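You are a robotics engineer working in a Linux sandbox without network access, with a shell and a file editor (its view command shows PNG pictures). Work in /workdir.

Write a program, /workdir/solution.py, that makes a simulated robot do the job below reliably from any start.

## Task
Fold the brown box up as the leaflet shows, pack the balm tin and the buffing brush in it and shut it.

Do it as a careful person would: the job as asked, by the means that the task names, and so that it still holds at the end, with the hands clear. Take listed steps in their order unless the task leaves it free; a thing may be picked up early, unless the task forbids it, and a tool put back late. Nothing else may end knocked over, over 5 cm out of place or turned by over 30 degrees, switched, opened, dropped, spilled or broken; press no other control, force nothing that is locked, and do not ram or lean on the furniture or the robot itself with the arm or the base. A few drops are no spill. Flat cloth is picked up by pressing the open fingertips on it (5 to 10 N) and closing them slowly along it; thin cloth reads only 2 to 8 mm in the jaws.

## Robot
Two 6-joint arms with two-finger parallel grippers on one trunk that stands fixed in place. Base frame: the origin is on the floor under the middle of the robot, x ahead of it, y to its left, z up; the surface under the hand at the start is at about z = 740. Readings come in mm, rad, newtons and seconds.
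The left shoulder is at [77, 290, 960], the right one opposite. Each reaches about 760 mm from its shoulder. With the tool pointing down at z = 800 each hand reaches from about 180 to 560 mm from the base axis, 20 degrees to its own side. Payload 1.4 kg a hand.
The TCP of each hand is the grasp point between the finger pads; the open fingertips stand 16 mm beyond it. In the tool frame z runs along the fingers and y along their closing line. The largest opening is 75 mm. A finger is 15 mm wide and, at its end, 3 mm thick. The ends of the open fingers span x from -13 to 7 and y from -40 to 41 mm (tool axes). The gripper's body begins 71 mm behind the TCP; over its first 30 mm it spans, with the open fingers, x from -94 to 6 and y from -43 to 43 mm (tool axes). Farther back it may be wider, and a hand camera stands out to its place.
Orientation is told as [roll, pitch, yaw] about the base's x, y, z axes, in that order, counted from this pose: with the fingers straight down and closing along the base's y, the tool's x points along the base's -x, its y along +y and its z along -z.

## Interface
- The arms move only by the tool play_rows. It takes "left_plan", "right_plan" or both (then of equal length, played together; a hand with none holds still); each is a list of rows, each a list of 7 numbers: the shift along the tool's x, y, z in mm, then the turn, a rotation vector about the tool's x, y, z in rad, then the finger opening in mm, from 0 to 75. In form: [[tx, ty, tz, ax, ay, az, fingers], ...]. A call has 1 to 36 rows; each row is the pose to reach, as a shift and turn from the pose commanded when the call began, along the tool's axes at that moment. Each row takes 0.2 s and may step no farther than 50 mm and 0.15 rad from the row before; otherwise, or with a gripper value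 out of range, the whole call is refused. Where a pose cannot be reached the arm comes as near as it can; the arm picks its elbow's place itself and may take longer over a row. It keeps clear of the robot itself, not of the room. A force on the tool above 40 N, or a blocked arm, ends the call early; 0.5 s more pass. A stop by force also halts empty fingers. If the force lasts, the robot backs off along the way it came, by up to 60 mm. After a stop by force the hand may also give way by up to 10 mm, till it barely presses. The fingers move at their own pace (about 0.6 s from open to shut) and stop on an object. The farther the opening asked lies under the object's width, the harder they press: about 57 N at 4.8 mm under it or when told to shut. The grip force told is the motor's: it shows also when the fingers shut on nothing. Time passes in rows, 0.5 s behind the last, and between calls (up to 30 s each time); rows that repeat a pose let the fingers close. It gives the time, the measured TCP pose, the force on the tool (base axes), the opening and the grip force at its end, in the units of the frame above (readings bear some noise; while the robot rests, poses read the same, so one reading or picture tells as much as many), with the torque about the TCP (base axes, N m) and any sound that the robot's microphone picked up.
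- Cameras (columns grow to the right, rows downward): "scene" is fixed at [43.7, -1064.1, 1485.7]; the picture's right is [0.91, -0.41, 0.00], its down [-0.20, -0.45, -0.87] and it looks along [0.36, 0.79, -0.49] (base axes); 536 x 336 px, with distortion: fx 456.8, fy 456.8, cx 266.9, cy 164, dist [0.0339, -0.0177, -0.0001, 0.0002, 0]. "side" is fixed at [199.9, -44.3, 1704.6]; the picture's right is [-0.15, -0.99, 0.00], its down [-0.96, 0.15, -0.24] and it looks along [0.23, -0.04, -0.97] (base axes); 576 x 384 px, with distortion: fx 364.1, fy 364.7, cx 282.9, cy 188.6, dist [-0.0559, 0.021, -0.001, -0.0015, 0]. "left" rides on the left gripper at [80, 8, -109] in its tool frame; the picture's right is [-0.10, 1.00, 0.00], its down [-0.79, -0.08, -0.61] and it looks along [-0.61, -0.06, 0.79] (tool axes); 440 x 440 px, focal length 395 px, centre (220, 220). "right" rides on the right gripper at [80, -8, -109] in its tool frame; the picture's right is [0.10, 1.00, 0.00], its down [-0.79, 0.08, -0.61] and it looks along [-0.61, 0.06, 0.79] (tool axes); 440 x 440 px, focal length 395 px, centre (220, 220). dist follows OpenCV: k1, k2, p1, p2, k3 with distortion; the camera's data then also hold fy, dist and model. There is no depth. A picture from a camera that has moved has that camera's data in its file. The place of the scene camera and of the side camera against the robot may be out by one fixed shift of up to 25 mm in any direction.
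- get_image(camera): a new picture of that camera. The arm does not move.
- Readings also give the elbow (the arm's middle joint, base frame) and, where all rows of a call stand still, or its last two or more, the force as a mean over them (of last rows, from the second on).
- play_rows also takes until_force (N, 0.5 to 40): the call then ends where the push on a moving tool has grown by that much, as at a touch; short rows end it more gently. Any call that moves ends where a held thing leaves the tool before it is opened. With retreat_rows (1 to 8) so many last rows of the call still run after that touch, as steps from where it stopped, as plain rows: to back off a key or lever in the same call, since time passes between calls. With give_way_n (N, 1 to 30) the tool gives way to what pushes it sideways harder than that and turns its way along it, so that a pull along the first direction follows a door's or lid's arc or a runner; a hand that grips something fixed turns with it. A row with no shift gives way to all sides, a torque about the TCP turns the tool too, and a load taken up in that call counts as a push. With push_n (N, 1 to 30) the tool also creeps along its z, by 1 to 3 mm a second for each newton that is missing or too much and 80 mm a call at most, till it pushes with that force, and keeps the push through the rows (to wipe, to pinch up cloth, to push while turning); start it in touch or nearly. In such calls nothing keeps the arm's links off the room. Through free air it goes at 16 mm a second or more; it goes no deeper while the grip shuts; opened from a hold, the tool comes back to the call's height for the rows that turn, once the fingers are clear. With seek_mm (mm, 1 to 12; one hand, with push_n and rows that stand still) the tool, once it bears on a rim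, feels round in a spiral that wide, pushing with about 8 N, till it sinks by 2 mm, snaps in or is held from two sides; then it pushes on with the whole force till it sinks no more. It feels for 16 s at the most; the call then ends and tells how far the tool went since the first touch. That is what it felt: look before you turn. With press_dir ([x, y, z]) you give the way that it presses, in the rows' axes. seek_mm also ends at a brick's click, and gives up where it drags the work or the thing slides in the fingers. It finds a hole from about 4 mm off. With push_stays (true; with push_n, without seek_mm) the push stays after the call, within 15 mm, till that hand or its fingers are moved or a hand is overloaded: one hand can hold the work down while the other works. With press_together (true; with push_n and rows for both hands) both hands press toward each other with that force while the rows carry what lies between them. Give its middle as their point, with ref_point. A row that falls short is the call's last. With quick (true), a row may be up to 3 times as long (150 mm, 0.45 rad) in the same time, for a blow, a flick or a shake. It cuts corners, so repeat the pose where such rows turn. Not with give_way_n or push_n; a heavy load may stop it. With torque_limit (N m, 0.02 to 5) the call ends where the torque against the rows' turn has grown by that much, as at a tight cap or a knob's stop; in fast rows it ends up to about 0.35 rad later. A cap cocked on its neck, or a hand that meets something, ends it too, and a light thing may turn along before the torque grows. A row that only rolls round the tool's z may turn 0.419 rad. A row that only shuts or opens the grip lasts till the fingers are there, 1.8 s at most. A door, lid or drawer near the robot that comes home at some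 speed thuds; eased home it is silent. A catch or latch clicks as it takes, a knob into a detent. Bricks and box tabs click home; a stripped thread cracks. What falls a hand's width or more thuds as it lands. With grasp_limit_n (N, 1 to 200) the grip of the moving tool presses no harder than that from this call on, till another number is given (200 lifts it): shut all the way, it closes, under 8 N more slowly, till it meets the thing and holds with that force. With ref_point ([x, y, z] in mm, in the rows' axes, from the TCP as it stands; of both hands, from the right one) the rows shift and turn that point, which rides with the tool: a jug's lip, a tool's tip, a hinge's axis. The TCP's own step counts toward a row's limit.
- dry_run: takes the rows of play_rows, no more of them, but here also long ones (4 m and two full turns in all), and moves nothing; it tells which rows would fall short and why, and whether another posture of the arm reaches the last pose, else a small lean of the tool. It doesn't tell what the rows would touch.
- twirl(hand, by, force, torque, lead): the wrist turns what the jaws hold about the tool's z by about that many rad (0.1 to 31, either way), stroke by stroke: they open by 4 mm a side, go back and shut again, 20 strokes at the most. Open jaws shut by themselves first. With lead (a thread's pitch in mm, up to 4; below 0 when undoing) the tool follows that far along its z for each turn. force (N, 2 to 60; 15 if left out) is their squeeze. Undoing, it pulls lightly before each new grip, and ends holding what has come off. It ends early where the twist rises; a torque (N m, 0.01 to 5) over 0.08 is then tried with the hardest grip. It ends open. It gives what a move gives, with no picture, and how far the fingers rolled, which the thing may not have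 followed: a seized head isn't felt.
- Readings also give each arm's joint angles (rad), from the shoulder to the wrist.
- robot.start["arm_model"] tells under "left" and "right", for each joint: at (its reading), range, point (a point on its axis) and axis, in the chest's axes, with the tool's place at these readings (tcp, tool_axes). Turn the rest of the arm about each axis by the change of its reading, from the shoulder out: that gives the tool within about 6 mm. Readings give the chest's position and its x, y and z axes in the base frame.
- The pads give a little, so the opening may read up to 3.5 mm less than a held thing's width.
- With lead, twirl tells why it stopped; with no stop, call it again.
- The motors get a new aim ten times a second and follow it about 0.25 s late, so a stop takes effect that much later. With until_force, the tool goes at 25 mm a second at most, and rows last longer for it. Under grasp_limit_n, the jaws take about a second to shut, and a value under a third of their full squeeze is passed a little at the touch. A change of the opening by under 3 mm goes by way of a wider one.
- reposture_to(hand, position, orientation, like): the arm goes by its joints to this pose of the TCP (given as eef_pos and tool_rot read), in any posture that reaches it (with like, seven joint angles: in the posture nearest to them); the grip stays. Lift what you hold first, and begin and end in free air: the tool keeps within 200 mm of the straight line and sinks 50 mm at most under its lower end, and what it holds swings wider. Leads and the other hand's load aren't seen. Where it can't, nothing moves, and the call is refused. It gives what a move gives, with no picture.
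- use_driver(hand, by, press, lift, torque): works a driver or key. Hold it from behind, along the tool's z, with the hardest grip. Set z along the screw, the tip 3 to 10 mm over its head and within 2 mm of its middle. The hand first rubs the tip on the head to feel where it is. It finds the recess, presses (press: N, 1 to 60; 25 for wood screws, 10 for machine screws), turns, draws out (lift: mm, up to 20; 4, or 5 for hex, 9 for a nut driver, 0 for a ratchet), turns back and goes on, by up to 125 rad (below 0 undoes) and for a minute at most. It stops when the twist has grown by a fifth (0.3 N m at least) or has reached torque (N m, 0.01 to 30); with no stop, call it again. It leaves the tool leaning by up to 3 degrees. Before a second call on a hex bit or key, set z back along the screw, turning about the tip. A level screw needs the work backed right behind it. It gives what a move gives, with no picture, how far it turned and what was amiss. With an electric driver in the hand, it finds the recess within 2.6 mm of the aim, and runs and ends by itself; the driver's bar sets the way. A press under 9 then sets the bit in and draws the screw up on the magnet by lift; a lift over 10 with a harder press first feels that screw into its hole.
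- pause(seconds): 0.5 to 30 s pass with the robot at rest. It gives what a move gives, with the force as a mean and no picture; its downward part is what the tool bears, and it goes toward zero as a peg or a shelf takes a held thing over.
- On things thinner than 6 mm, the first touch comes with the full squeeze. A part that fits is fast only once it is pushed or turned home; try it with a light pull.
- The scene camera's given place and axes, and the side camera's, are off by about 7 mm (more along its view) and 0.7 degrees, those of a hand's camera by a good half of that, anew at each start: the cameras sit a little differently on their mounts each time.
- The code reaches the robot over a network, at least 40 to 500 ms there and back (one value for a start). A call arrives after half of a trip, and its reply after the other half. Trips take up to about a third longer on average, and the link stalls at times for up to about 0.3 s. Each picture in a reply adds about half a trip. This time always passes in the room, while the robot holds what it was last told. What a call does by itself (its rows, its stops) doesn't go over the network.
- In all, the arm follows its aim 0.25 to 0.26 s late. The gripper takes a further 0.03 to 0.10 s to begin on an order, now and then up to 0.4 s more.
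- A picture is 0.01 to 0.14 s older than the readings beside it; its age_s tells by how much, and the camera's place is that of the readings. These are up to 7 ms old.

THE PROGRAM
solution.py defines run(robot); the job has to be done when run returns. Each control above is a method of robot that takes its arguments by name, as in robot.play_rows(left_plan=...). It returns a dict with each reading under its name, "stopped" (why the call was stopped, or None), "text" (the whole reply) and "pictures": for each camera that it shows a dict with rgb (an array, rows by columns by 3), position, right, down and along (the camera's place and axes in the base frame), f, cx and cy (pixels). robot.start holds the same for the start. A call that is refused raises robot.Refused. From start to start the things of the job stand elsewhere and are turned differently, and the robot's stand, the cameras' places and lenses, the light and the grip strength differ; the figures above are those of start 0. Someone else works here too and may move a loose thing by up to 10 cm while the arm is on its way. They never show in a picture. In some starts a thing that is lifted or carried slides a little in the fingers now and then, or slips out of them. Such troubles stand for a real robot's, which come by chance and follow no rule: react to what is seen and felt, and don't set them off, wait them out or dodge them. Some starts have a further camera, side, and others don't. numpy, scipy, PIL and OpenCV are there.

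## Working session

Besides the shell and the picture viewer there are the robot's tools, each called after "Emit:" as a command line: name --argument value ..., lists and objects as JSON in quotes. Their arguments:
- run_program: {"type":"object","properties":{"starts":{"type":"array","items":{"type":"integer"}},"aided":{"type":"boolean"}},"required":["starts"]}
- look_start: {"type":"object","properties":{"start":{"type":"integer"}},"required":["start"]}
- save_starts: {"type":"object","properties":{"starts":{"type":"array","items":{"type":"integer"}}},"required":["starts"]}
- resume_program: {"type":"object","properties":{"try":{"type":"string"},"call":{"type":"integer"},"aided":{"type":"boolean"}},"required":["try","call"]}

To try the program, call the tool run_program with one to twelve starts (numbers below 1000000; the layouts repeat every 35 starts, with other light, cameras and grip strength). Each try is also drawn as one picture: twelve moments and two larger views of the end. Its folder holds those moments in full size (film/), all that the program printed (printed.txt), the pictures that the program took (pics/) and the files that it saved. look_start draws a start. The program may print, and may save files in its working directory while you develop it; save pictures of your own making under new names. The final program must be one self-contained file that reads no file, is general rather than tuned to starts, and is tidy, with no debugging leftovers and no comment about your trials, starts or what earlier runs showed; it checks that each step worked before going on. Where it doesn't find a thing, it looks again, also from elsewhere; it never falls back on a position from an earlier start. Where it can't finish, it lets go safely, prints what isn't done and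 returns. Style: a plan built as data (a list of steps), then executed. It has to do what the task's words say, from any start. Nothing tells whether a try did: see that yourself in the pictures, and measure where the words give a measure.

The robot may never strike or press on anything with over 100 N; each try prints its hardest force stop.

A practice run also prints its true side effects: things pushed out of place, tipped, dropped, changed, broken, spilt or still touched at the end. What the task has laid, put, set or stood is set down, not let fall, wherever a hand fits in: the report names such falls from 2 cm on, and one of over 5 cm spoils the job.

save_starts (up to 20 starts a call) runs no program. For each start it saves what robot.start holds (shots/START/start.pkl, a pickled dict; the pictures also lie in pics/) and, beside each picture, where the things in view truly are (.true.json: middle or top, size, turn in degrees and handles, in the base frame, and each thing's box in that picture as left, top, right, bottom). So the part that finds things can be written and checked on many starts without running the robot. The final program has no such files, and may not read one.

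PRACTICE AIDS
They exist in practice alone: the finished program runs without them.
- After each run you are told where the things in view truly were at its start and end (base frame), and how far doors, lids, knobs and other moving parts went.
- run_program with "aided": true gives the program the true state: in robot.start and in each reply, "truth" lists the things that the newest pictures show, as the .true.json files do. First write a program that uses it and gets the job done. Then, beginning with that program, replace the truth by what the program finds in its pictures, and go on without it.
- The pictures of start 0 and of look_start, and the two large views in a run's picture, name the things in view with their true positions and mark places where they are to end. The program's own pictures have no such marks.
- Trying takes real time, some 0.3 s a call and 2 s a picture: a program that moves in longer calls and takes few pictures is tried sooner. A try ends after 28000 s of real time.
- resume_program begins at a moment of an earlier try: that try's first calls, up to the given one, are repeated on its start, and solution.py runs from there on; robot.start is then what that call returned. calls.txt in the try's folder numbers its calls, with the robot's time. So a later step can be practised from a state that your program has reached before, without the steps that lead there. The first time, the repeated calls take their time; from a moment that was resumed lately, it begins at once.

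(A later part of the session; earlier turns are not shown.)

```bash
cd /workdir; cat src/a_math.py src/b_kin.py src/c_box.py
```

```text
import collections
import copy
import functools
import itertools
import re

import cv2
import numpy as np
from scipy import ndimage
from scipy.optimize import least_squares
from scipy.sparse import csr_matrix
from scipy.sparse.csgraph import dijkstra
from scipy.spatial import cKDTree
from scipy.spatial.transform import Rotation

# ---------------------------------------------------------------- geometry


def vec(*values):
    return np.array(values, float)


EX, EY, UP = np.eye(3)
HAND_DOWN = np.diag([-1., 1., -1.])
TABLE = 740.


def unit(v):
    return v / np.linalg.norm(v, axis=-1, keepdims=True)


def norm(v):
    return np.linalg.norm(v, axis=-1)


def cos_sin(degrees):
    return np.cos(np.radians(degrees)), np.sin(np.radians(degrees))


def turn(rotation_vector):
    return Rotation.from_rotvec(rotation_vector).as_matrix()


def turn_vector(matrix):
    return Rotation.from_matrix(matrix).as_rotvec()


def about(axis, angle):
    """Rotation matrices about a coordinate axis, for any array of angles in rad."""
    i, j = (axis + 1) % 3, (axis + 2) % 3
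    matrix = np.zeros(np.shape(angle) + (3, 3))
    matrix[..., axis, axis] = 1
    matrix[..., i, i] = matrix[..., j, j] = np.cos(angle)
    matrix[..., j, i] = np.sin(angle)
    matrix[..., i, j] = -matrix[..., j, i]
    return matrix


def apply(matrix, v):
    return np.einsum('...ij,...j->...i', matrix, v)


def wrap(angle):
    return (angle + np.pi) % (2 * np.pi) - np.pi


def tool_axes(pointing, closing):
    z = unit(pointing)
    y = unit(closing - z * (z @ closing))
    return np.c_[np.cross(y, z), y, z]


def to_segment(points, a, b):
    """Distance of points [..., n, 3] from the segments a-b [..., 3]."""
    d = (b - a)[..., None, :]
    w = points - a[..., None, :]
    t = np.clip((w * d).sum(-1) / (d * d).sum(-1), 0, 1)
    return norm(w - t[..., None] * d)


def grid(*axes):
    return np.stack(np.meshgrid(*axes, indexing='ij'), -1)


def on_places(places, points):
    """Points [..., 3] of a thing, for each of its places [n, (x, y, yaw)] on the table: [n, ..., 3]."""
    places = places.reshape((-1,) + (1,) * (points.ndim - 1) + (3,))
    return apply(about(2, places[..., 2]), points) + places * vec(1, 1, 0) + TABLE * UP


class Trouble(Exception):
    """A step that did not go as planned."""


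# ---------------------------------------------------------------- the arms' shape

SIDE = {'left': 1., 'right': -1.}
Q_LOW = vec(-2.583, -1.535, 0.45, -1.535, 0.035, -2.059)
Q_HIGH = vec(3.019, 2.059, 3.054, 1.535, 3.106, 2.059)
FLANGE_TO_TOOL = np.array([[0, 0, 1.], [0, 1, 0], [-1, 0, 0]])
WRIST_TO_TCP = vec(166.3, 0, -44)
UPPER_ARM, FOREARM, WRIST = vec(0, 0, 264), vec(245, 0, 60), vec(74, 0, 0)
TIP = vec(1, 0, 16)                              # between the fingers' ends, in tool axes
STIFFNESS = vec(300, 330, 220, 28, 17, 10)       # N m / rad, as the motors read it
FLEX = vec(0, .5, 1, 5, 5, 0) / 1000             # rad / N m, which the motors don't read
SLAB_FRONT, SLAB_TOP = 170., 886.                # the plate that the arms stand on
ARM_BALLS = 10                                   # how many of an arm's balls lie before the hand's


def shoulder(hand):
    return vec(60, 300 * SIDE[hand], 960)


def chain(hand, q):
    """TCP, tool axes, and a point on each joint with its axis, for joint angles [..., 6]."""
    s = SIDE[hand]
    r1 = about(2, -s * q[..., 0])
    r2 = r1 @ about(1, q[..., 1])
    r3 = r2 @ about(1, q[..., 2] - np.pi / 2)
    r4 = r3 @ about(1, q[..., 3])
    r5 = r4 @ about(2, s * (q[..., 4] - np.pi / 2))
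    r6 = r5 @ about(0, -s * q[..., 5])
    p2 = shoulder(hand) + 20 * r1[..., 0]
    p3 = p2 + r2 @ UPPER_ARM
    p4 = p3 + r3 @ FOREARM
    p5 = p4 + r4 @ WRIST
    points = np.stack([shoulder(hand) + 0 * p2, p2, p3, p4, p5, p5], -2)
    axes = np.stack([-s * r1[..., 2], r1[..., 1], r1[..., 1], r1[..., 1], s * r4[..., 2], -s * r5[..., 0]], -2)
    return p5 + r6 @ WRIST_TO_TCP, r6 @ FLANGE_TO_TOOL, points, axes


def elbow_angles(out, up):
    """Joints 2 and 3 that bring joint 4 so far out and up; NaN beyond the reach."""
    l1, l2 = norm(UPPER_ARM), norm(FOREARM)
    c = (out ** 2 + up ** 2 - l1 ** 2 - l2 ** 2) / (2 * l1 * l2)
    bend = np.arccos(np.where(np.abs(c) <= 1, c, np.nan))
    return (np.arctan2(out, up) - np.arctan2(l2 * np.sin(bend), l1 + l2 * c),
            bend + np.arctan2(FOREARM[2], FOREARM[0]))


def solve(hand, tcp, axes):
    """Joint angles for TCP poses [..., 3], [..., 3, 3]."""
    s = SIDE[hand]
    flange = axes @ FLANGE_TO_TOOL.T
    w = tcp - flange @ WRIST_TO_TCP - shoulder(hand)
    heading = np.arctan2(w[..., 1], w[..., 0])
    m = about(2, -heading) @ flange
    swing = np.arcsin(np.clip(m[..., 1, 0], -1, 1))
    dip = np.arctan2(-m[..., 2, 0], m[..., 0, 0])
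    roll = np.arctan2(-m[..., 1, 2], m[..., 1, 1])
    q2, q3 = elbow_angles(np.hypot(w[..., 0], w[..., 1]) - 20 - WRIST[0] * np.cos(dip),
                          w[..., 2] + WRIST[0] * np.sin(dip))
    return np.stack([-s * heading, q2, q3, dip - q2 - q3 + np.pi / 2, np.pi / 2 + s * swing, -s * roll], -1)


def solve_tip(hand, tip, axes):
    return solve(hand, tip - axes @ TIP, axes)


def joint_room(q):
    """The least distance of any joint from its ends, in rad."""
    return np.nan_to_num(np.minimum(q - Q_LOW, Q_HIGH - q).min(-1), nan=-9.)


def raised(q, up, out):
    """The posture with the wrist carried up and out, and its own joints unchanged."""
    p = about(1, q[1]) @ (UPPER_ARM + about(1, q[2] - np.pi / 2) @ FOREARM)
    return np.r_[q[0], elbow_angles(p[0] + out, p[2] + up), q[3:]]


def gravity_torque(hand, q):
    tcp, axes, points, joint_axes = chain(hand, q)
    links = [(1.5, points[1:3].mean(0)), (1., points[2:4].mean(0)), (.45, points[3:5].mean(0)),
             (.4, points[4]), (.8, tcp + axes @ vec(-35, 0, -95))]
    torque = np.zeros(6)
    for last, (mass, centre) in enumerate(links, 2):
        torque[:last] += (joint_axes * np.cross(centre - points, -9.81e-3 * mass * UP)).sum(1)[:last]
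    return torque


@functools.lru_cache(maxsize=None)
def tool_balls(hand, gap):
    """Balls (x, y, z, radius) in tool axes that fill the hand; the fingers' ends come last."""
    y = 8 * SIDE[hand]
    rods = [((-44, 0, -170), (-44, 0, -95), 30, 4), ((85, y, -116), (85, y, -116), 22, 1),
            ((20, y, -118), (50, y, -118), 8, 2)]
    for x0, x1, out, z, radius, count in ((-88, -6, 30 - gap / 2, -72, 17, 4), (-92, -6, 14, -56, 14, 4),
                                          (-52, -3, 8, -32, 9, 4), (-22, 0, 3, -10, 6, 3), (1, 1, 1, 11, 4, 1)):
        for s in (-1, 1):
            rods.append(((x0, s * (gap / 2 + out), z), (x1, s * (gap / 2 + out), z), radius, count))
    return np.vstack([np.c_[np.linspace(a, b, count), np.full(count, radius)] for a, b, radius, count in rods])


def arm_balls(hand, q, gap=75.):
    """Centres [..., n, 3] and radii of balls that fill forearm, wrist and hand, and the joints' points."""
    tcp, axes, points, joint_axes = chain(hand, q)
    elbow, j4, j5 = (points[..., k, :] for k in (2, 3, 4))
    motor = SIDE[hand] * joint_axes[..., 4, :]
    arm = [elbow + (j4 - elbow) * t for t in np.linspace(.1, 1, 6)]
    arm += [(j4 + j5) / 2, j5, j5 + 50 * motor, j5 + 75 * motor]
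    tool = tool_balls(hand, gap)
    centres = np.concatenate([np.stack(arm, -2), tcp[..., None, :] + tool[:, :3] @ np.swapaxes(axes, -1, -2)], -2)
    return centres, np.r_[[35] * 8, 38, 38, tool[:, 3]], points


def body_room(centres, radii, points):
    """Clearance in mm between an arm's hand and the robot's own plate, base and upper arm."""
    slab = np.hypot(np.maximum(centres[..., 0] - SLAB_FRONT, 0), np.maximum(centres[..., 2] - SLAB_TOP, 0)) - radii
    base, hand, size = points[..., 0, :], centres[..., 6:, :], radii[6:]
    return np.minimum.reduce([slab.min(-1),
                              (to_segment(hand, base - 160 * UP, base) - size).min(-1) - 76,
                              (to_segment(hand, points[..., 1, :], points[..., 2, :]) - size).min(-1) - 56])


def mutual_room(a, a_radii, b, b_radii):
    """Clearance in mm between two sets of balls."""
    squared = (a * a).sum(-1)[..., None] + (b * b).sum(-1)[..., None, :] - 2 * a @ np.swapaxes(b, -1, -2)
    return (np.sqrt(np.maximum(squared, 0)) - a_radii[:, None] - b_radii).min((-1, -2))


# A calibration holds: joint offsets (mrad), the camera's shift (mm) and turn (mrad) on the hand,
# the joints' sag under gravity (mrad / N m), and the shift (mm) and turn (mrad) of the arm's foot.
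CAL_MEAN = np.r_[[0] * 12, 0, .5, 1, 5, 5, 0, [0] * 6]
CAL_SPREAD = np.r_[[25] * 6, [4] * 3, [6] * 3, .1, .7, 2, 4, 4, .1, [1.5] * 3, [4] * 3]


def true_pose(hand, cal, q):
    """Where the TCP truly is when the motors read q."""
    tcp, axes = chain(hand, q + (cal[:6] + cal[12:18] * gravity_torque(hand, q)) / 1000)[:2]
    lean = turn(cal[21:24] / 1000)
    return shoulder(hand) + lean @ (tcp - shoulder(hand)) + cal[18:21], lean @ axes


def camera_mount(hand, cal):
    s = SIDE[hand]
    axes = tool_axes(vec(-.6091, -.0596 * s, .7908), vec(-.787, -.0771 * s, -.612))
    return vec(80, 8 * s, -109.5) + cal[6:9], turn(cal[9:12] / 1000) @ axes


# ---------------------------------------------------------------- the box

CARD, BOX_HEIGHT = 3., 46.


class Panel:
    """A panel of the flat blank. In the box's axes x runs across and y towards the lid."""

    def __init__(self, parent, hinge, outward, outline):
        self.parent = parent
        self.hinge = vec(*hinge, CARD / 2)
        self.outward = vec(*outward, 0)
        self.along = np.cross(self.outward, UP)
        self.outline = np.c_[outline, np.full(len(outline), CARD / 2)]
        x, y = self.outline[:, :2].T
        if x @ np.roll(y, -1) < y @ np.roll(x, -1):
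            self.outline = self.outline[::-1]
        self.length = ((self.outline - self.hinge) @ self.outward).max()

    def turned(self, angle):
        c, s = cos_sin(angle)
        out = self.outward
        return np.outer(self.along, self.along) + np.outer(c * out + s * UP, out) + np.outer(c * UP - s * out, UP)


def symmetric(*half):
    return list(half) + [(-x, y) for x, y in half[::-1]]


def blank_panels():
    panels = {
        'base': Panel(None, (0, 0), (0, 1), symmetric((91.5, -71.5), (91.5, 71.5))),
        'front wall': Panel('base', (0, -71.5), (0, -1), symmetric((92.5, -71.5), (93.3, -114.5))),
        'wall top': Panel('front wall', (0, -114.5), (0, -1), symmetric((88.6, -114.5), (88.8, -121.3))),
        'inner wall': Panel('wall top', (0, -121.3), (0, -1), symmetric((88.8, -121.3), (86.1, -162.8))),
        'back wall': Panel('base', (0, 71.5), (0, 1), symmetric((91.8, 71.5), (91.9, 114.6))),
        'lid': Panel('back wall', (0, 114.6), (0, 1), symmetric((87, 114.6), (87, 247.5))),
        'flap': Panel('lid', (0, 247.5), (0, 1), symmetric((83.3, 247.5), (70.9, 284.1)))}
    for name, s in (('right', 1), ('left', -1)):
        def mirrored(*outline):
            return [(s * x, y) for x, y in outline]
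        side = name + ' side'
        panels[side] = Panel('base', (91.5 * s, 0), (s, 0), mirrored((91.5, -68), (135, -68), (135, 68), (91.5, 68)))
        panels[name + ' front ear'] = Panel(side, (114 * s, -68), (0, -1), mirrored(
            (94.8, -68), (94.8, -124.5), (122.8, -124.5), (133, -103.9), (132.8, -68)))
        panels[name + ' back ear'] = Panel(side, (114 * s, 68), (0, 1), mirrored(
            (94.8, 68), (94.8, 119.5), (123.1, 119.5), (133.1, 99), (132.9, 68)))
        panels[name + ' wing'] = Panel('lid', (87 * s, 194), (s, 0), mirrored(
            (87, 120.1), (99.7, 125.5), (111.1, 138.6), (122.6, 159.7), (122.6, 229), (87, 242.5)))
        panels[name + ' tab'] = Panel('inner wall', (50 * s, -162.8), (0, -1), mirrored(
            (33, -162.8), (34, -165.8), (66, -165.8), (67, -162.8)))
    return panels


PANELS = blank_panels()


def inside(outline, points, slack=0.):
    """Which points lie within a convex outline that runs anticlockwise."""
    a = outline[:, :2]
    d = unit(np.roll(a, -1, 0) - a)
    w = points[..., None, :2] - a
    return (d[:, 0] * w[..., 1] - d[:, 1] * w[..., 0] > -slack).all(-1)


def panel_points(panel, spacing):
    """Points spread over a panel and along its rim."""
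    low, high = panel.outline.min(0), panel.outline.max(0)
    spread = grid(np.arange(low[0], high[0], spacing), np.arange(low[1], high[1], spacing), [CARD / 2]).reshape(-1, 3)
    rim = [np.linspace(a, b, int(norm(b - a) / spacing) + 1, endpoint=False)
           for a, b in zip(panel.outline, np.roll(panel.outline, -1, 0))]
    return np.vstack(rim + [spread[inside(panel.outline, spread, -spacing / 3)]])


PANEL_POINTS = {name: panel_points(panel, 12.) for name, panel in PANELS.items()}


def creases(name, angle):
    """The inner wall bends at both edges of the wall's top."""
    return {'wall top': angle / 2, name: angle / 2} if name == 'inner wall' else {name: angle}


def hangs_on(name, parents):
    return name is not None and (name in parents or hangs_on(PANELS[name].parent, parents))


class Placed:
    """Something that stands on the table at a place (x, y, yaw)."""

    place = None

    @property
    def origin(self):
        return vec(*self.place[:2], TABLE)

    @property
    def axes(self):
        return about(2, self.place[2])

    def to_world(self, points):
        return points @ self.axes.T + self.origin

    def to_own(self, points):
        return (points - self.origin) @ self.axes

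    def at(self, place):
        moved = copy.copy(self)
        moved.place = np.array(place, float)
        return moved


class Box(Placed):
    """The box's place and the angle of each crease in degrees."""

    def __init__(self, place, angles=None):
        self.place = np.array(place, float)
        self.angles = {name: 0. for name in PANELS}
        self.angles.update(angles or {})

    def bent(self, angles):
        return Box(self.place, {**self.angles, **angles})

    def bend(self, name):
        return sum(self.angles[crease] for crease in creases(name, 0))

    def folds(self):
        """For each panel the rotation and shift that take it from the flat blank to where it is now."""
        folds = {None: (np.eye(3), np.zeros(3))}
        for name, panel in PANELS.items():
            rotation, shift = folds[panel.parent]
            own = panel.turned(self.angles[name])
            folds[name] = rotation @ own, shift + rotation @ (panel.hinge - own @ panel.hinge)
        return folds

    def point(self, name, flat):
        rotation, shift = self.folds()[name]
        return np.asarray(flat, float) @ rotation.T + shift

    def cloud(self, without=()):
        """Points all over the card in the box's axes, less the named panels and what hangs on them."""
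        folds = self.folds()
        return np.vstack([points @ folds[name][0].T + folds[name][1]
                          for name, points in PANEL_POINTS.items() if not hangs_on(name, without)])


class Item(Placed):
    """A thing to pack: a block, or a disc if it is as wide as long."""

    def __init__(self, name, size):
        self.name, self.size = name, vec(*size)
        self.round = size[0] == size[1]
        self.packed = False

    def outline(self, count=24):
        c, s = cos_sin(np.arange(count) * 360 / count)
        power = 1 if self.round else .25
        return np.c_[np.sign(c) * abs(c) ** power, np.sign(s) * abs(s) ** power, 0 * c] * self.size / 2

    def cloud(self):
        rim = self.outline()
        return np.vstack([rim * shrink + height * self.size[2] * UP
                          for shrink, height in ((1, 0), (1, .5), (1, 1), (.5, 1))])
```

```bash
cd /workdir; cat src/d_arm.py src/e_moves.py
```

```text
# ---------------------------------------------------------------- moving the arms


class Way:
    """A waypoint of the fingers' ends: place, tool axes, opening, and the force they are to exert at an offset."""

    def __init__(self, tip, axes, gap, force=0 * UP, offset=0 * UP):
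        self.tip, self.axes, self.gap, self.force, self.offset = tip, axes, gap, force, offset

    def moved(self, shift=0 * UP, gap=None, force=0 * UP):
        return Way(self.tip + shift, self.axes, self.gap if gap is None else gap, force, self.offset)

    def back(self, distance, gap=None):
        return self.moved(-distance * self.axes[:, 2], gap)

    def on(self, thing):
        """From a thing's axes into the world's."""
        axes = thing.axes
        return Way(thing.to_world(self.tip), axes @ self.axes, self.gap, axes @ self.force, axes @ self.offset)

    def seen_from(self, thing):
        return Way(thing.to_own(self.tip), thing.axes.T @ self.axes, self.gap)

    def balls(self, hand):
        balls = tool_balls(hand, self.gap)
        return self.tip + (balls[:, :3] - TIP) @ self.axes.T, balls[:, 3]


def subdivided(start, rows, step):
    """Rows of (TCP, axes, opening), with more put in so that none is longer than step mm."""
    tcp, axes = start
    fine = []
    for goal, goal_axes, gap in rows:
        spin = turn_vector(goal_axes @ axes.T)
        count = int(max(norm(goal - tcp) / step, norm(spin) / .14)) + 1
        fine += [(tcp + (goal - tcp) * t, turn(spin * t) @ axes, gap) for t in np.arange(1, count + 1) / count]
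        tcp, axes = goal, goal_axes
    return fine


class Arm:
    def __init__(self, link, name):
        self.link, self.name = link, name
        self.cal = CAL_MEAN.copy()
        self.aim = self.reading()
        self.aim_gap = min(self.gap, 75.)

    def read(self, what):
        return np.array(self.link.reply[f'{self.name}_{what}'], float)

    def reading(self):
        return self.read('eef_pos'), Rotation.from_euler('xyz', self.read('tool_rot')).as_matrix() @ HAND_DOWN

    @property
    def gap(self):
        return float(self.read('finger_gap'))

    @property
    def force(self):
        return self.read('contact_force')

    @property
    def q(self):
        return solve(self.name, *self.reading())

    def now(self):
        tcp, axes = true_pose(self.name, self.cal, self.q)
        return Way(tcp + axes @ TIP, axes, self.aim_gap)

    def posture(self, way):
        """The joint angles to ask for, so that the fingers truly get to the waypoint and exert its force."""
        goal = way.tip - way.axes @ TIP
        tcp, axes = goal, way.axes
        for _ in range(3):
            q = solve(self.name, tcp, axes)
            if joint_room(q) < -.08:
                raise Trouble(f'a place is out of the {self.name} arm\'s reach')
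            true_tcp, true_axes = true_pose(self.name, self.cal, q)
            tcp, axes = tcp + goal - true_tcp, way.axes @ true_axes.T @ axes
        _, _, points, joint_axes = chain(self.name, q)
        torque = (joint_axes * np.cross(way.tip + way.offset - points, way.force)).sum(1) / 1000
        return np.clip(q + torque * (1 / STIFFNESS + FLEX), Q_LOW + .002, Q_HIGH - .002)

    def play(self, rows, carrying=False, **options):
        """Runs rows of (TCP, axes, opening). Card that slips from between the fingers ends them only when carrying."""
        slips = 0
        while rows:
            rows = subdivided(self.aim, rows, 46.)
            part = rows[:36]
            tcp, axes = self.aim
            plan = [[*(axes.T @ (p - tcp)), *turn_vector(axes.T @ r), gap] for p, r, gap in part]
            reply = self.link.call('play_rows', **{self.name + '_plan': np.array(plan, float).tolist()}, **options)
            self.aim, self.aim_gap = part[-1][:2], part[-1][2]
            slipped = re.search(r'row (\d+).*held thing left', reply['stopped'] or '')
            short = re.search('.*short by.*', reply['text'])
            if reply['stopped'] or short and norm(self.reading()[0] - self.aim[0]) > 25:
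                self.aim, self.aim_gap = self.reading(), min(self.gap, 75.)
                slips += 1
                if carrying or not slipped or slips > 15:
                    raise Trouble(f'the {self.name} arm stopped ({reply["stopped"] or short[0]})')
            rows = rows[int(slipped[1]) - 1 if slipped else 36:]

    def follow(self, ways, step=30., **options):
        """Goes straight from waypoint to waypoint, by at most step mm a row."""
        rows = [(*chain(self.name, self.posture(way))[:2], way.gap) for way in ways]
        self.play(subdivided(self.aim, rows, step), **options)

    def get_to(self, way, step=8., rounds=1):
        """Goes to a waypoint, and makes up for what friction or a light load leaves the hand short."""
        self.follow([way], step)
        extra = 0 * UP
        for _ in range(rounds):
            extra = np.clip(extra + way.tip - self.now().tip, -10, 10)
            self.follow([way.moved(extra)] * 2, step)

    def swing(self, postures, gap, **options):
        """Goes from posture to posture by the joints."""
        rows = []
        for a, b in zip(postures, postures[1:]):
            for count in range(1, 200):
                tcp, axes = chain(self.name, np.linspace(a, b, count + 1))[:2]
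                spin = turn_vector(axes[1:] @ np.swapaxes(axes[:-1], 1, 2))
                if norm(np.diff(tcp, axis=0)).max() < 42 and norm(spin).max() < .135:
                    break
            rows += [(p, r, gap) for p, r in zip(tcp[1:], axes[1:])]
        self.play(rows, **options)

    def grip(self, gap, rows=3, **options):
        self.play([(*self.aim, gap)] * rows, **options)

    def settle(self):
        """In free air: counts further moves from where the hand has got to."""
        self.aim = self.reading()

    def downward(self, force):
        """The options of a call that keeps pressing down."""
        return dict(push_n=force, press_dir=(self.aim[1].T @ -UP).tolist())

    def land(self, way, force):
        """Sets the fingers down from just above, and presses."""
        self.follow([way.moved(14 * UP), way.moved(5 * UP)], step=10)
        self.settle()
        self.follow([way.moved(UP), way.moved(force=-UP * 7), way.moved(force=-UP * force / 2)])
        self.grip(way.gap, 8, **self.downward(force))

    def rise(self, height, gap=None, **options):
        """Takes the hand up from whatever it bears on: straight, as far as the joints allow."""
        self.settle()
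        way = self.now().moved(gap=gap)
        ways = [way.moved(part * UP) for part in np.arange(height, 0, -12)[::-1]]
        ways = list(itertools.takewhile(lambda up: joint_room(solve_tip(self.name, up.tip, up.axes)) > 0, ways))
        self.follow(ways, step=13, **options)
        self.settle()
        rest = height - 12 * len(ways)
        for out in (0, -30, -60, 30) if rest > 0 else ():
            if joint_room(raised(self.q, rest, out)) > -.01:
                self.swing([self.q, raised(self.q, rest, out)], way.gap, **options)
                self.settle()
                break


class Link:
    """The robot, its latest reply, and the number of clicks heard."""

    def __init__(self, robot):
        self.robot, self.reply = robot, robot.start
        self.clicks = 0

    def call(self, control, **arguments):
        try:
            self.reply = getattr(self.robot, control)(**arguments)
        except self.robot.Refused as refusal:
            raise Trouble(f'{control} was refused: {refusal}') from None
        self.clicks += sum(line.count('click') for line in self.reply['text'].splitlines() if 'heard' in line)
        return self.reply

    def wait(self, seconds):
        self.call('pause', seconds=seconds)

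    def picture(self, camera):
        return self.robot.get_image(camera=camera)['pictures'][camera]


# ---------------------------------------------------------------- how the fingers meet the card

PITCHES = (0, 12, -12, 25, -25, 38, -38)
FLIPS = (1, -1)
SLOPES = (35, 46, 57)   # degrees, of a hand that takes a low panel; a flatter one would meet the table


def rest_after(angle):
    """Where a crease springs back to, once it has been held at this angle for some seconds."""
    return .63 * angle - 5


def lowest_corner(axes, gap):
    """Height of the lowest corner of the fingers' ends above their middle."""
    return -5.2 * abs(axes[2, 0]) - (gap / 2 + 3) * abs(axes[2, 1])


def leaning(degrees, azimuth):
    """The rotation that leans an upright hand so far."""
    return turn(about(2, np.radians(azimuth)) @ EY * np.radians(degrees))


def across_box(pitch, flip, tilt=0.):
    """Fingers that close along the box's y, pitched along the creases and tilted to point towards the lid."""
    return about(0, np.radians(tilt)) @ about(1, np.radians(pitch)) @ tool_axes(-UP, flip * EY)


class Pinch:
    """One finger stands on the card beside the crease; the other squeezes the panel's edge and rolls it up."""

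    def __init__(self, name, pitch, flip, along):
        panel = PANELS[name]
        extra = 3.4 if name == 'inner wall' else 0.
        self.out, self.length = panel.outward, panel.length + extra
        self.hinge = panel.hinge - extra * self.out + along * panel.along
        self.level = turn(self.out * np.radians(pitch)) @ tool_axes(-UP, flip * self.out)
        self.roll_axis = panel.along
        self.top = 60. if extra else 45.

    def way(self, anchor, gap, roll, opening):
        """The inner finger stands so far inside the crease, and the closing line rises by roll."""
        spin = turn(self.roll_axis * np.radians(roll))
        half = spin @ self.out * gap / 2
        foot = self.hinge - anchor * self.out + UP * (CARD / 2 - lowest_corner(self.level, 0))
        return Way(foot + half + 3 * UP * max(0., cos_sin(roll)[1]), spin @ self.level, opening, offset=-half)

    def start(self, angle):
        """Open, with the outer finger just beyond the panel's edge."""
        way = self.way(75 - self.length * cos_sin(angle)[0] - 5, 75, -2.6, 75)
        way.offset = 0 * UP
        return way

    def rolled(self, anchor, angle, begun_at=0.):
        c, s = cos_sin(angle)
        out, up = self.length * c + 1.5 * s + anchor, self.length * s - 1.5 * c - 1.5
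        depth = max(0., self.length * cos_sin(begun_at)[1] - 2)
        gap = np.sqrt(max(out ** 2 + up ** 2 - depth ** 2, 1.))
        return self.way(anchor, gap, np.degrees(np.arctan2(up, out) - np.arctan2(depth, gap)), 0)


class Grip:
    """The fingers take a panel by its free edge. On a low panel they come in steeper, and turn it as they shut."""

    DEPTH = 14.

    def __init__(self, name, pitch, flip, along=0., slope=0.):
        panel = PANELS[name]
        self.name, self.hinge_axis, self.edge, self.slope = name, panel.along, panel.outward, slope
        self.thickness = 9.6 if name == 'front wall' else CARD
        self.spot = (panel.hinge + (panel.length - self.DEPTH) * panel.outward + along * panel.along
                     + (self.thickness - CARD) / 2 * UP)
        self.level = about(2, np.radians(pitch)) @ tool_axes(-panel.outward, flip * UP)
        self.cost = abs(pitch) * .006 + abs(along) * .004 + max(slope - SLOPES[0], 0) * .012
        self.deeper = max(panel.length - self.DEPTH - 17 / cos_sin(slope)[1], 0) if slope else 0.

    def way(self, box, angle=None, gap=0., off=0.):
        """On the panel, or so far off its edge, with the panel as it is or at the angle."""
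        box = box if angle is None else box.bent(creases(self.name, angle))
        rotation, shift = box.folds()[self.name]
        return Way(rotation @ (self.spot + (off or -self.deeper) * self.edge) + shift, rotation @ self.level, gap)

    def lowest(self, box):
        return max(self.slope, box.bend(self.name)) if self.slope else box.bend(self.name)

    def open_ways(self, box):
        """Before the edge, and astride the panel."""
        slant = self.lowest(box) - box.bend(self.name)
        way = self.way(box, gap=round(23 + self.thickness + slant / 8), off=-slant / 12)
        spin = turn(self.hinge_axis * np.radians(slant))
        way.axes = spin @ way.axes
        way.tip[2] = max(way.tip[2], 2 - lowest_corner(way.axes, way.gap))
        outward = spin @ box.folds()[self.name][0] @ self.edge
        return [way.moved(38 * outward), way.moved(24 * outward), way]


def edge_grips(box, name, pitches, alongs):
    slopes = [0] + [slope for slope in SLOPES if slope > box.bend(name) + 1]
    return [Grip(name, *how) for how in itertools.product(pitches, FLIPS, alongs, slopes[-len(SLOPES):])]


class EarGrip(Grip):
    """The fingers come down on an ear's upper edge."""

    def __init__(self, name, pitch, flip):
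        super().__init__(name, pitch, flip)
        panel = PANELS[name]
        self.edge = PANELS[panel.parent].outward
        self.spot = panel.hinge + 32 * panel.outward + 4 * self.edge
        self.level = about(2, np.radians(pitch)) @ tool_axes(-self.edge, flip * UP)


def pressing_ways(spots, height, tilts=(0, 25, 42)):
    """Shut fingers that stand on the spots, leaning and rolled every way; each with its lean in degrees."""
    for tilt in tilts:
        for azimuth, roll in itertools.product(range(0, 360, 45) if tilt else [0], range(0, 360, 90)):
            axes = leaning(tilt, azimuth) @ about(2, np.radians(roll)) @ HAND_DOWN
            for x, y in spots:
                yield Way(vec(x, y, height - lowest_corner(axes, 0)), axes, 0.), tilt


def scooping_ways(box, pitch, flip, along):
    """One finger scoops the front up and drives the inner wall over."""
    front_now, top, inner = (box.angles[name] for name in ('front wall', 'wall top', 'inner wall'))
    ways = []
    for front, first, second, reach, tilt, gap, forward, down in (
            (0, 0, 0, 56, 45, 0, 0, 0), (0, 0, 0, 34, 45, 0, 0, 0), (10, 11, 20, 30, 45, 0, 0, 0),
            (25, 15, 25, 26, 40, 0, 0, 0), (45, 16, 26, 22, 30, 0, 1, 0), (65, 17, 27, 17, 20, 0, 2, 0),
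            (86, 17, 27, 15, 10, 30, 2, 0), (86, 30, 33, 14, 5, 30, 1, 7), (85, 50, 38, 14, 5, 30, 0, 11),
            (85, 70, 42, 14, 5, 28, -1, 12), (86, 90, 45, 14, 5, 26, -1, 12)):
        touch = box.bent({'front wall': max(front, front_now), 'wall top': max(first, top),
                          'inner wall': max(second, inner)}).point(
            'inner wall', (along, PANELS['inner wall'].hinge[1] - reach, 0))
        axes = across_box(pitch, flip, tilt)
        tip = touch - (gap / 2 + 2) * flip * axes[:, 1] - UP * lowest_corner(axes, 0)
        if front == 0:
            tip[2] = 2.5 - lowest_corner(axes, 0)
        ways.append(Way(tip, axes, gap, vec(0, forward, -down)))
    return ways


def straddling_ways(box, pitch, flip, along):
    """The open fingers come down over a front wall that has sprung back, and stand it up again."""
    now, hinge = min(box.angles['front wall'], 87), PANELS['front wall'].hinge
    return [Way(hinge + about(0, np.radians(90 - angle)) @ vec(along, inward, height),
                across_box(pitch, flip, 90 - angle), 30., vec(0, 0, -down))
            for angle, inward, height, down in (
                (now, 5, 75, 0), (now, 5, 52, 0), (now, 8, 36, 3), ((now + 87) / 2, 12, 35, 5), (87, 12, 35, 7))]


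def roll_over_ways(box, pitch, flip, along):
    """The front goes up and over; the fingers then slide down the double wall and squeeze it at its foot."""
    start = straddling_ways if box.bend('inner wall') > 70 and box.bend('front wall') > 30 else scooping_ways
    return start(box, pitch, flip, along) + [
        Way(vec(along, y, z), across_box(pitch, flip), gap, -down * UP) for y, z, gap, down in (
            (-66, 31, 30, 4), (-63, 22, 30, 2), (-62, 15, 27, 3), (-62, 10, 27, 3), (-64, 10, 19, 0), (-66, 11, 13, 0),
            (-68, 11, 6, 0), (-68, 13, 12, 0), (-68, 22, 12, 0))]


def on_front_wall(tilt, flip, along, pitch=0., gap=75.):
    """Both fingers stand on top of the double wall; the hand leans away from the lid by tilt."""
    axes = about(0, np.radians(tilt)) @ about(1, np.radians(pitch)) @ tool_axes(-UP, flip * EX)
    return Way(vec(along, -67 + tilt / 16, BOX_HEIGHT + 1 - lowest_corner(axes, gap)), axes, gap)


def push_on(box, name, along, reach, axes, force, off=3.):
    """Shut fingers against the outside of a panel, so far from its crease."""
    outside = -box.folds()[name][0][:, 2]
    touch = box.point(name, (along, PANELS[name].hinge[1] + reach, 0))
    return Way(touch + off * outside, axes, 0., -force * outside)


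def lid_raising_ways(box, axes, along):
    """A finger lifts the lid and stands the back wall up."""
    back, lid = box.angles['back wall'], box.angles['lid']
    ways = [push_on(box, 'lid', along, reach, axes, 0, 14) for reach in (158, 112)]
    for way in ways:
        way.tip[2] = max(ways[1].tip[2], 4 - lowest_corner(axes, 0))
    for back_to, lid_to, reach, force in ((45, 8, 112, 1), (58, 15, 92, 1), (68, 22, 68, 2), (76, 28, 50, 3),
                                          (91, 34, 44, 4)):
        bent = box.bent({'back wall': max(back_to, back), 'lid': max(lid_to, lid)})
        ways.append(push_on(bent, 'lid', along, reach, axes, force))
    return ways


def lid_holding_way(axes, along, lid, behind=0., force=0 * UP):
    """One finger bears on the lid at this angle; the other stands so far behind the back wall."""
    rearward = axes[:, 1] * np.sign(axes[1, 1])
    gap = min(75., round(40 / -rearward[2]))
    reach = gap * rearward[1] - behind - CARD
    bearing = vec(along, 71.5 - reach, BOX_HEIGHT + reach * np.tan(np.radians(90 - lid)) - lowest_corner(axes, -6))
    return Way(bearing + gap / 2 * rearward, axes, gap, force)


def tucking_way(pitch, gap, edge, force=0.):
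    """Upright fingers pass just over the front wall; their straight side, at y = edge, sweeps the flap in."""
    axes = about(1, np.radians(pitch)) @ tool_axes(-UP, EX)
    return Way(vec(0, edge - 5.5, BOX_HEIGHT + 5 - lowest_corner(axes, gap)), axes, gap, force * EY)
```

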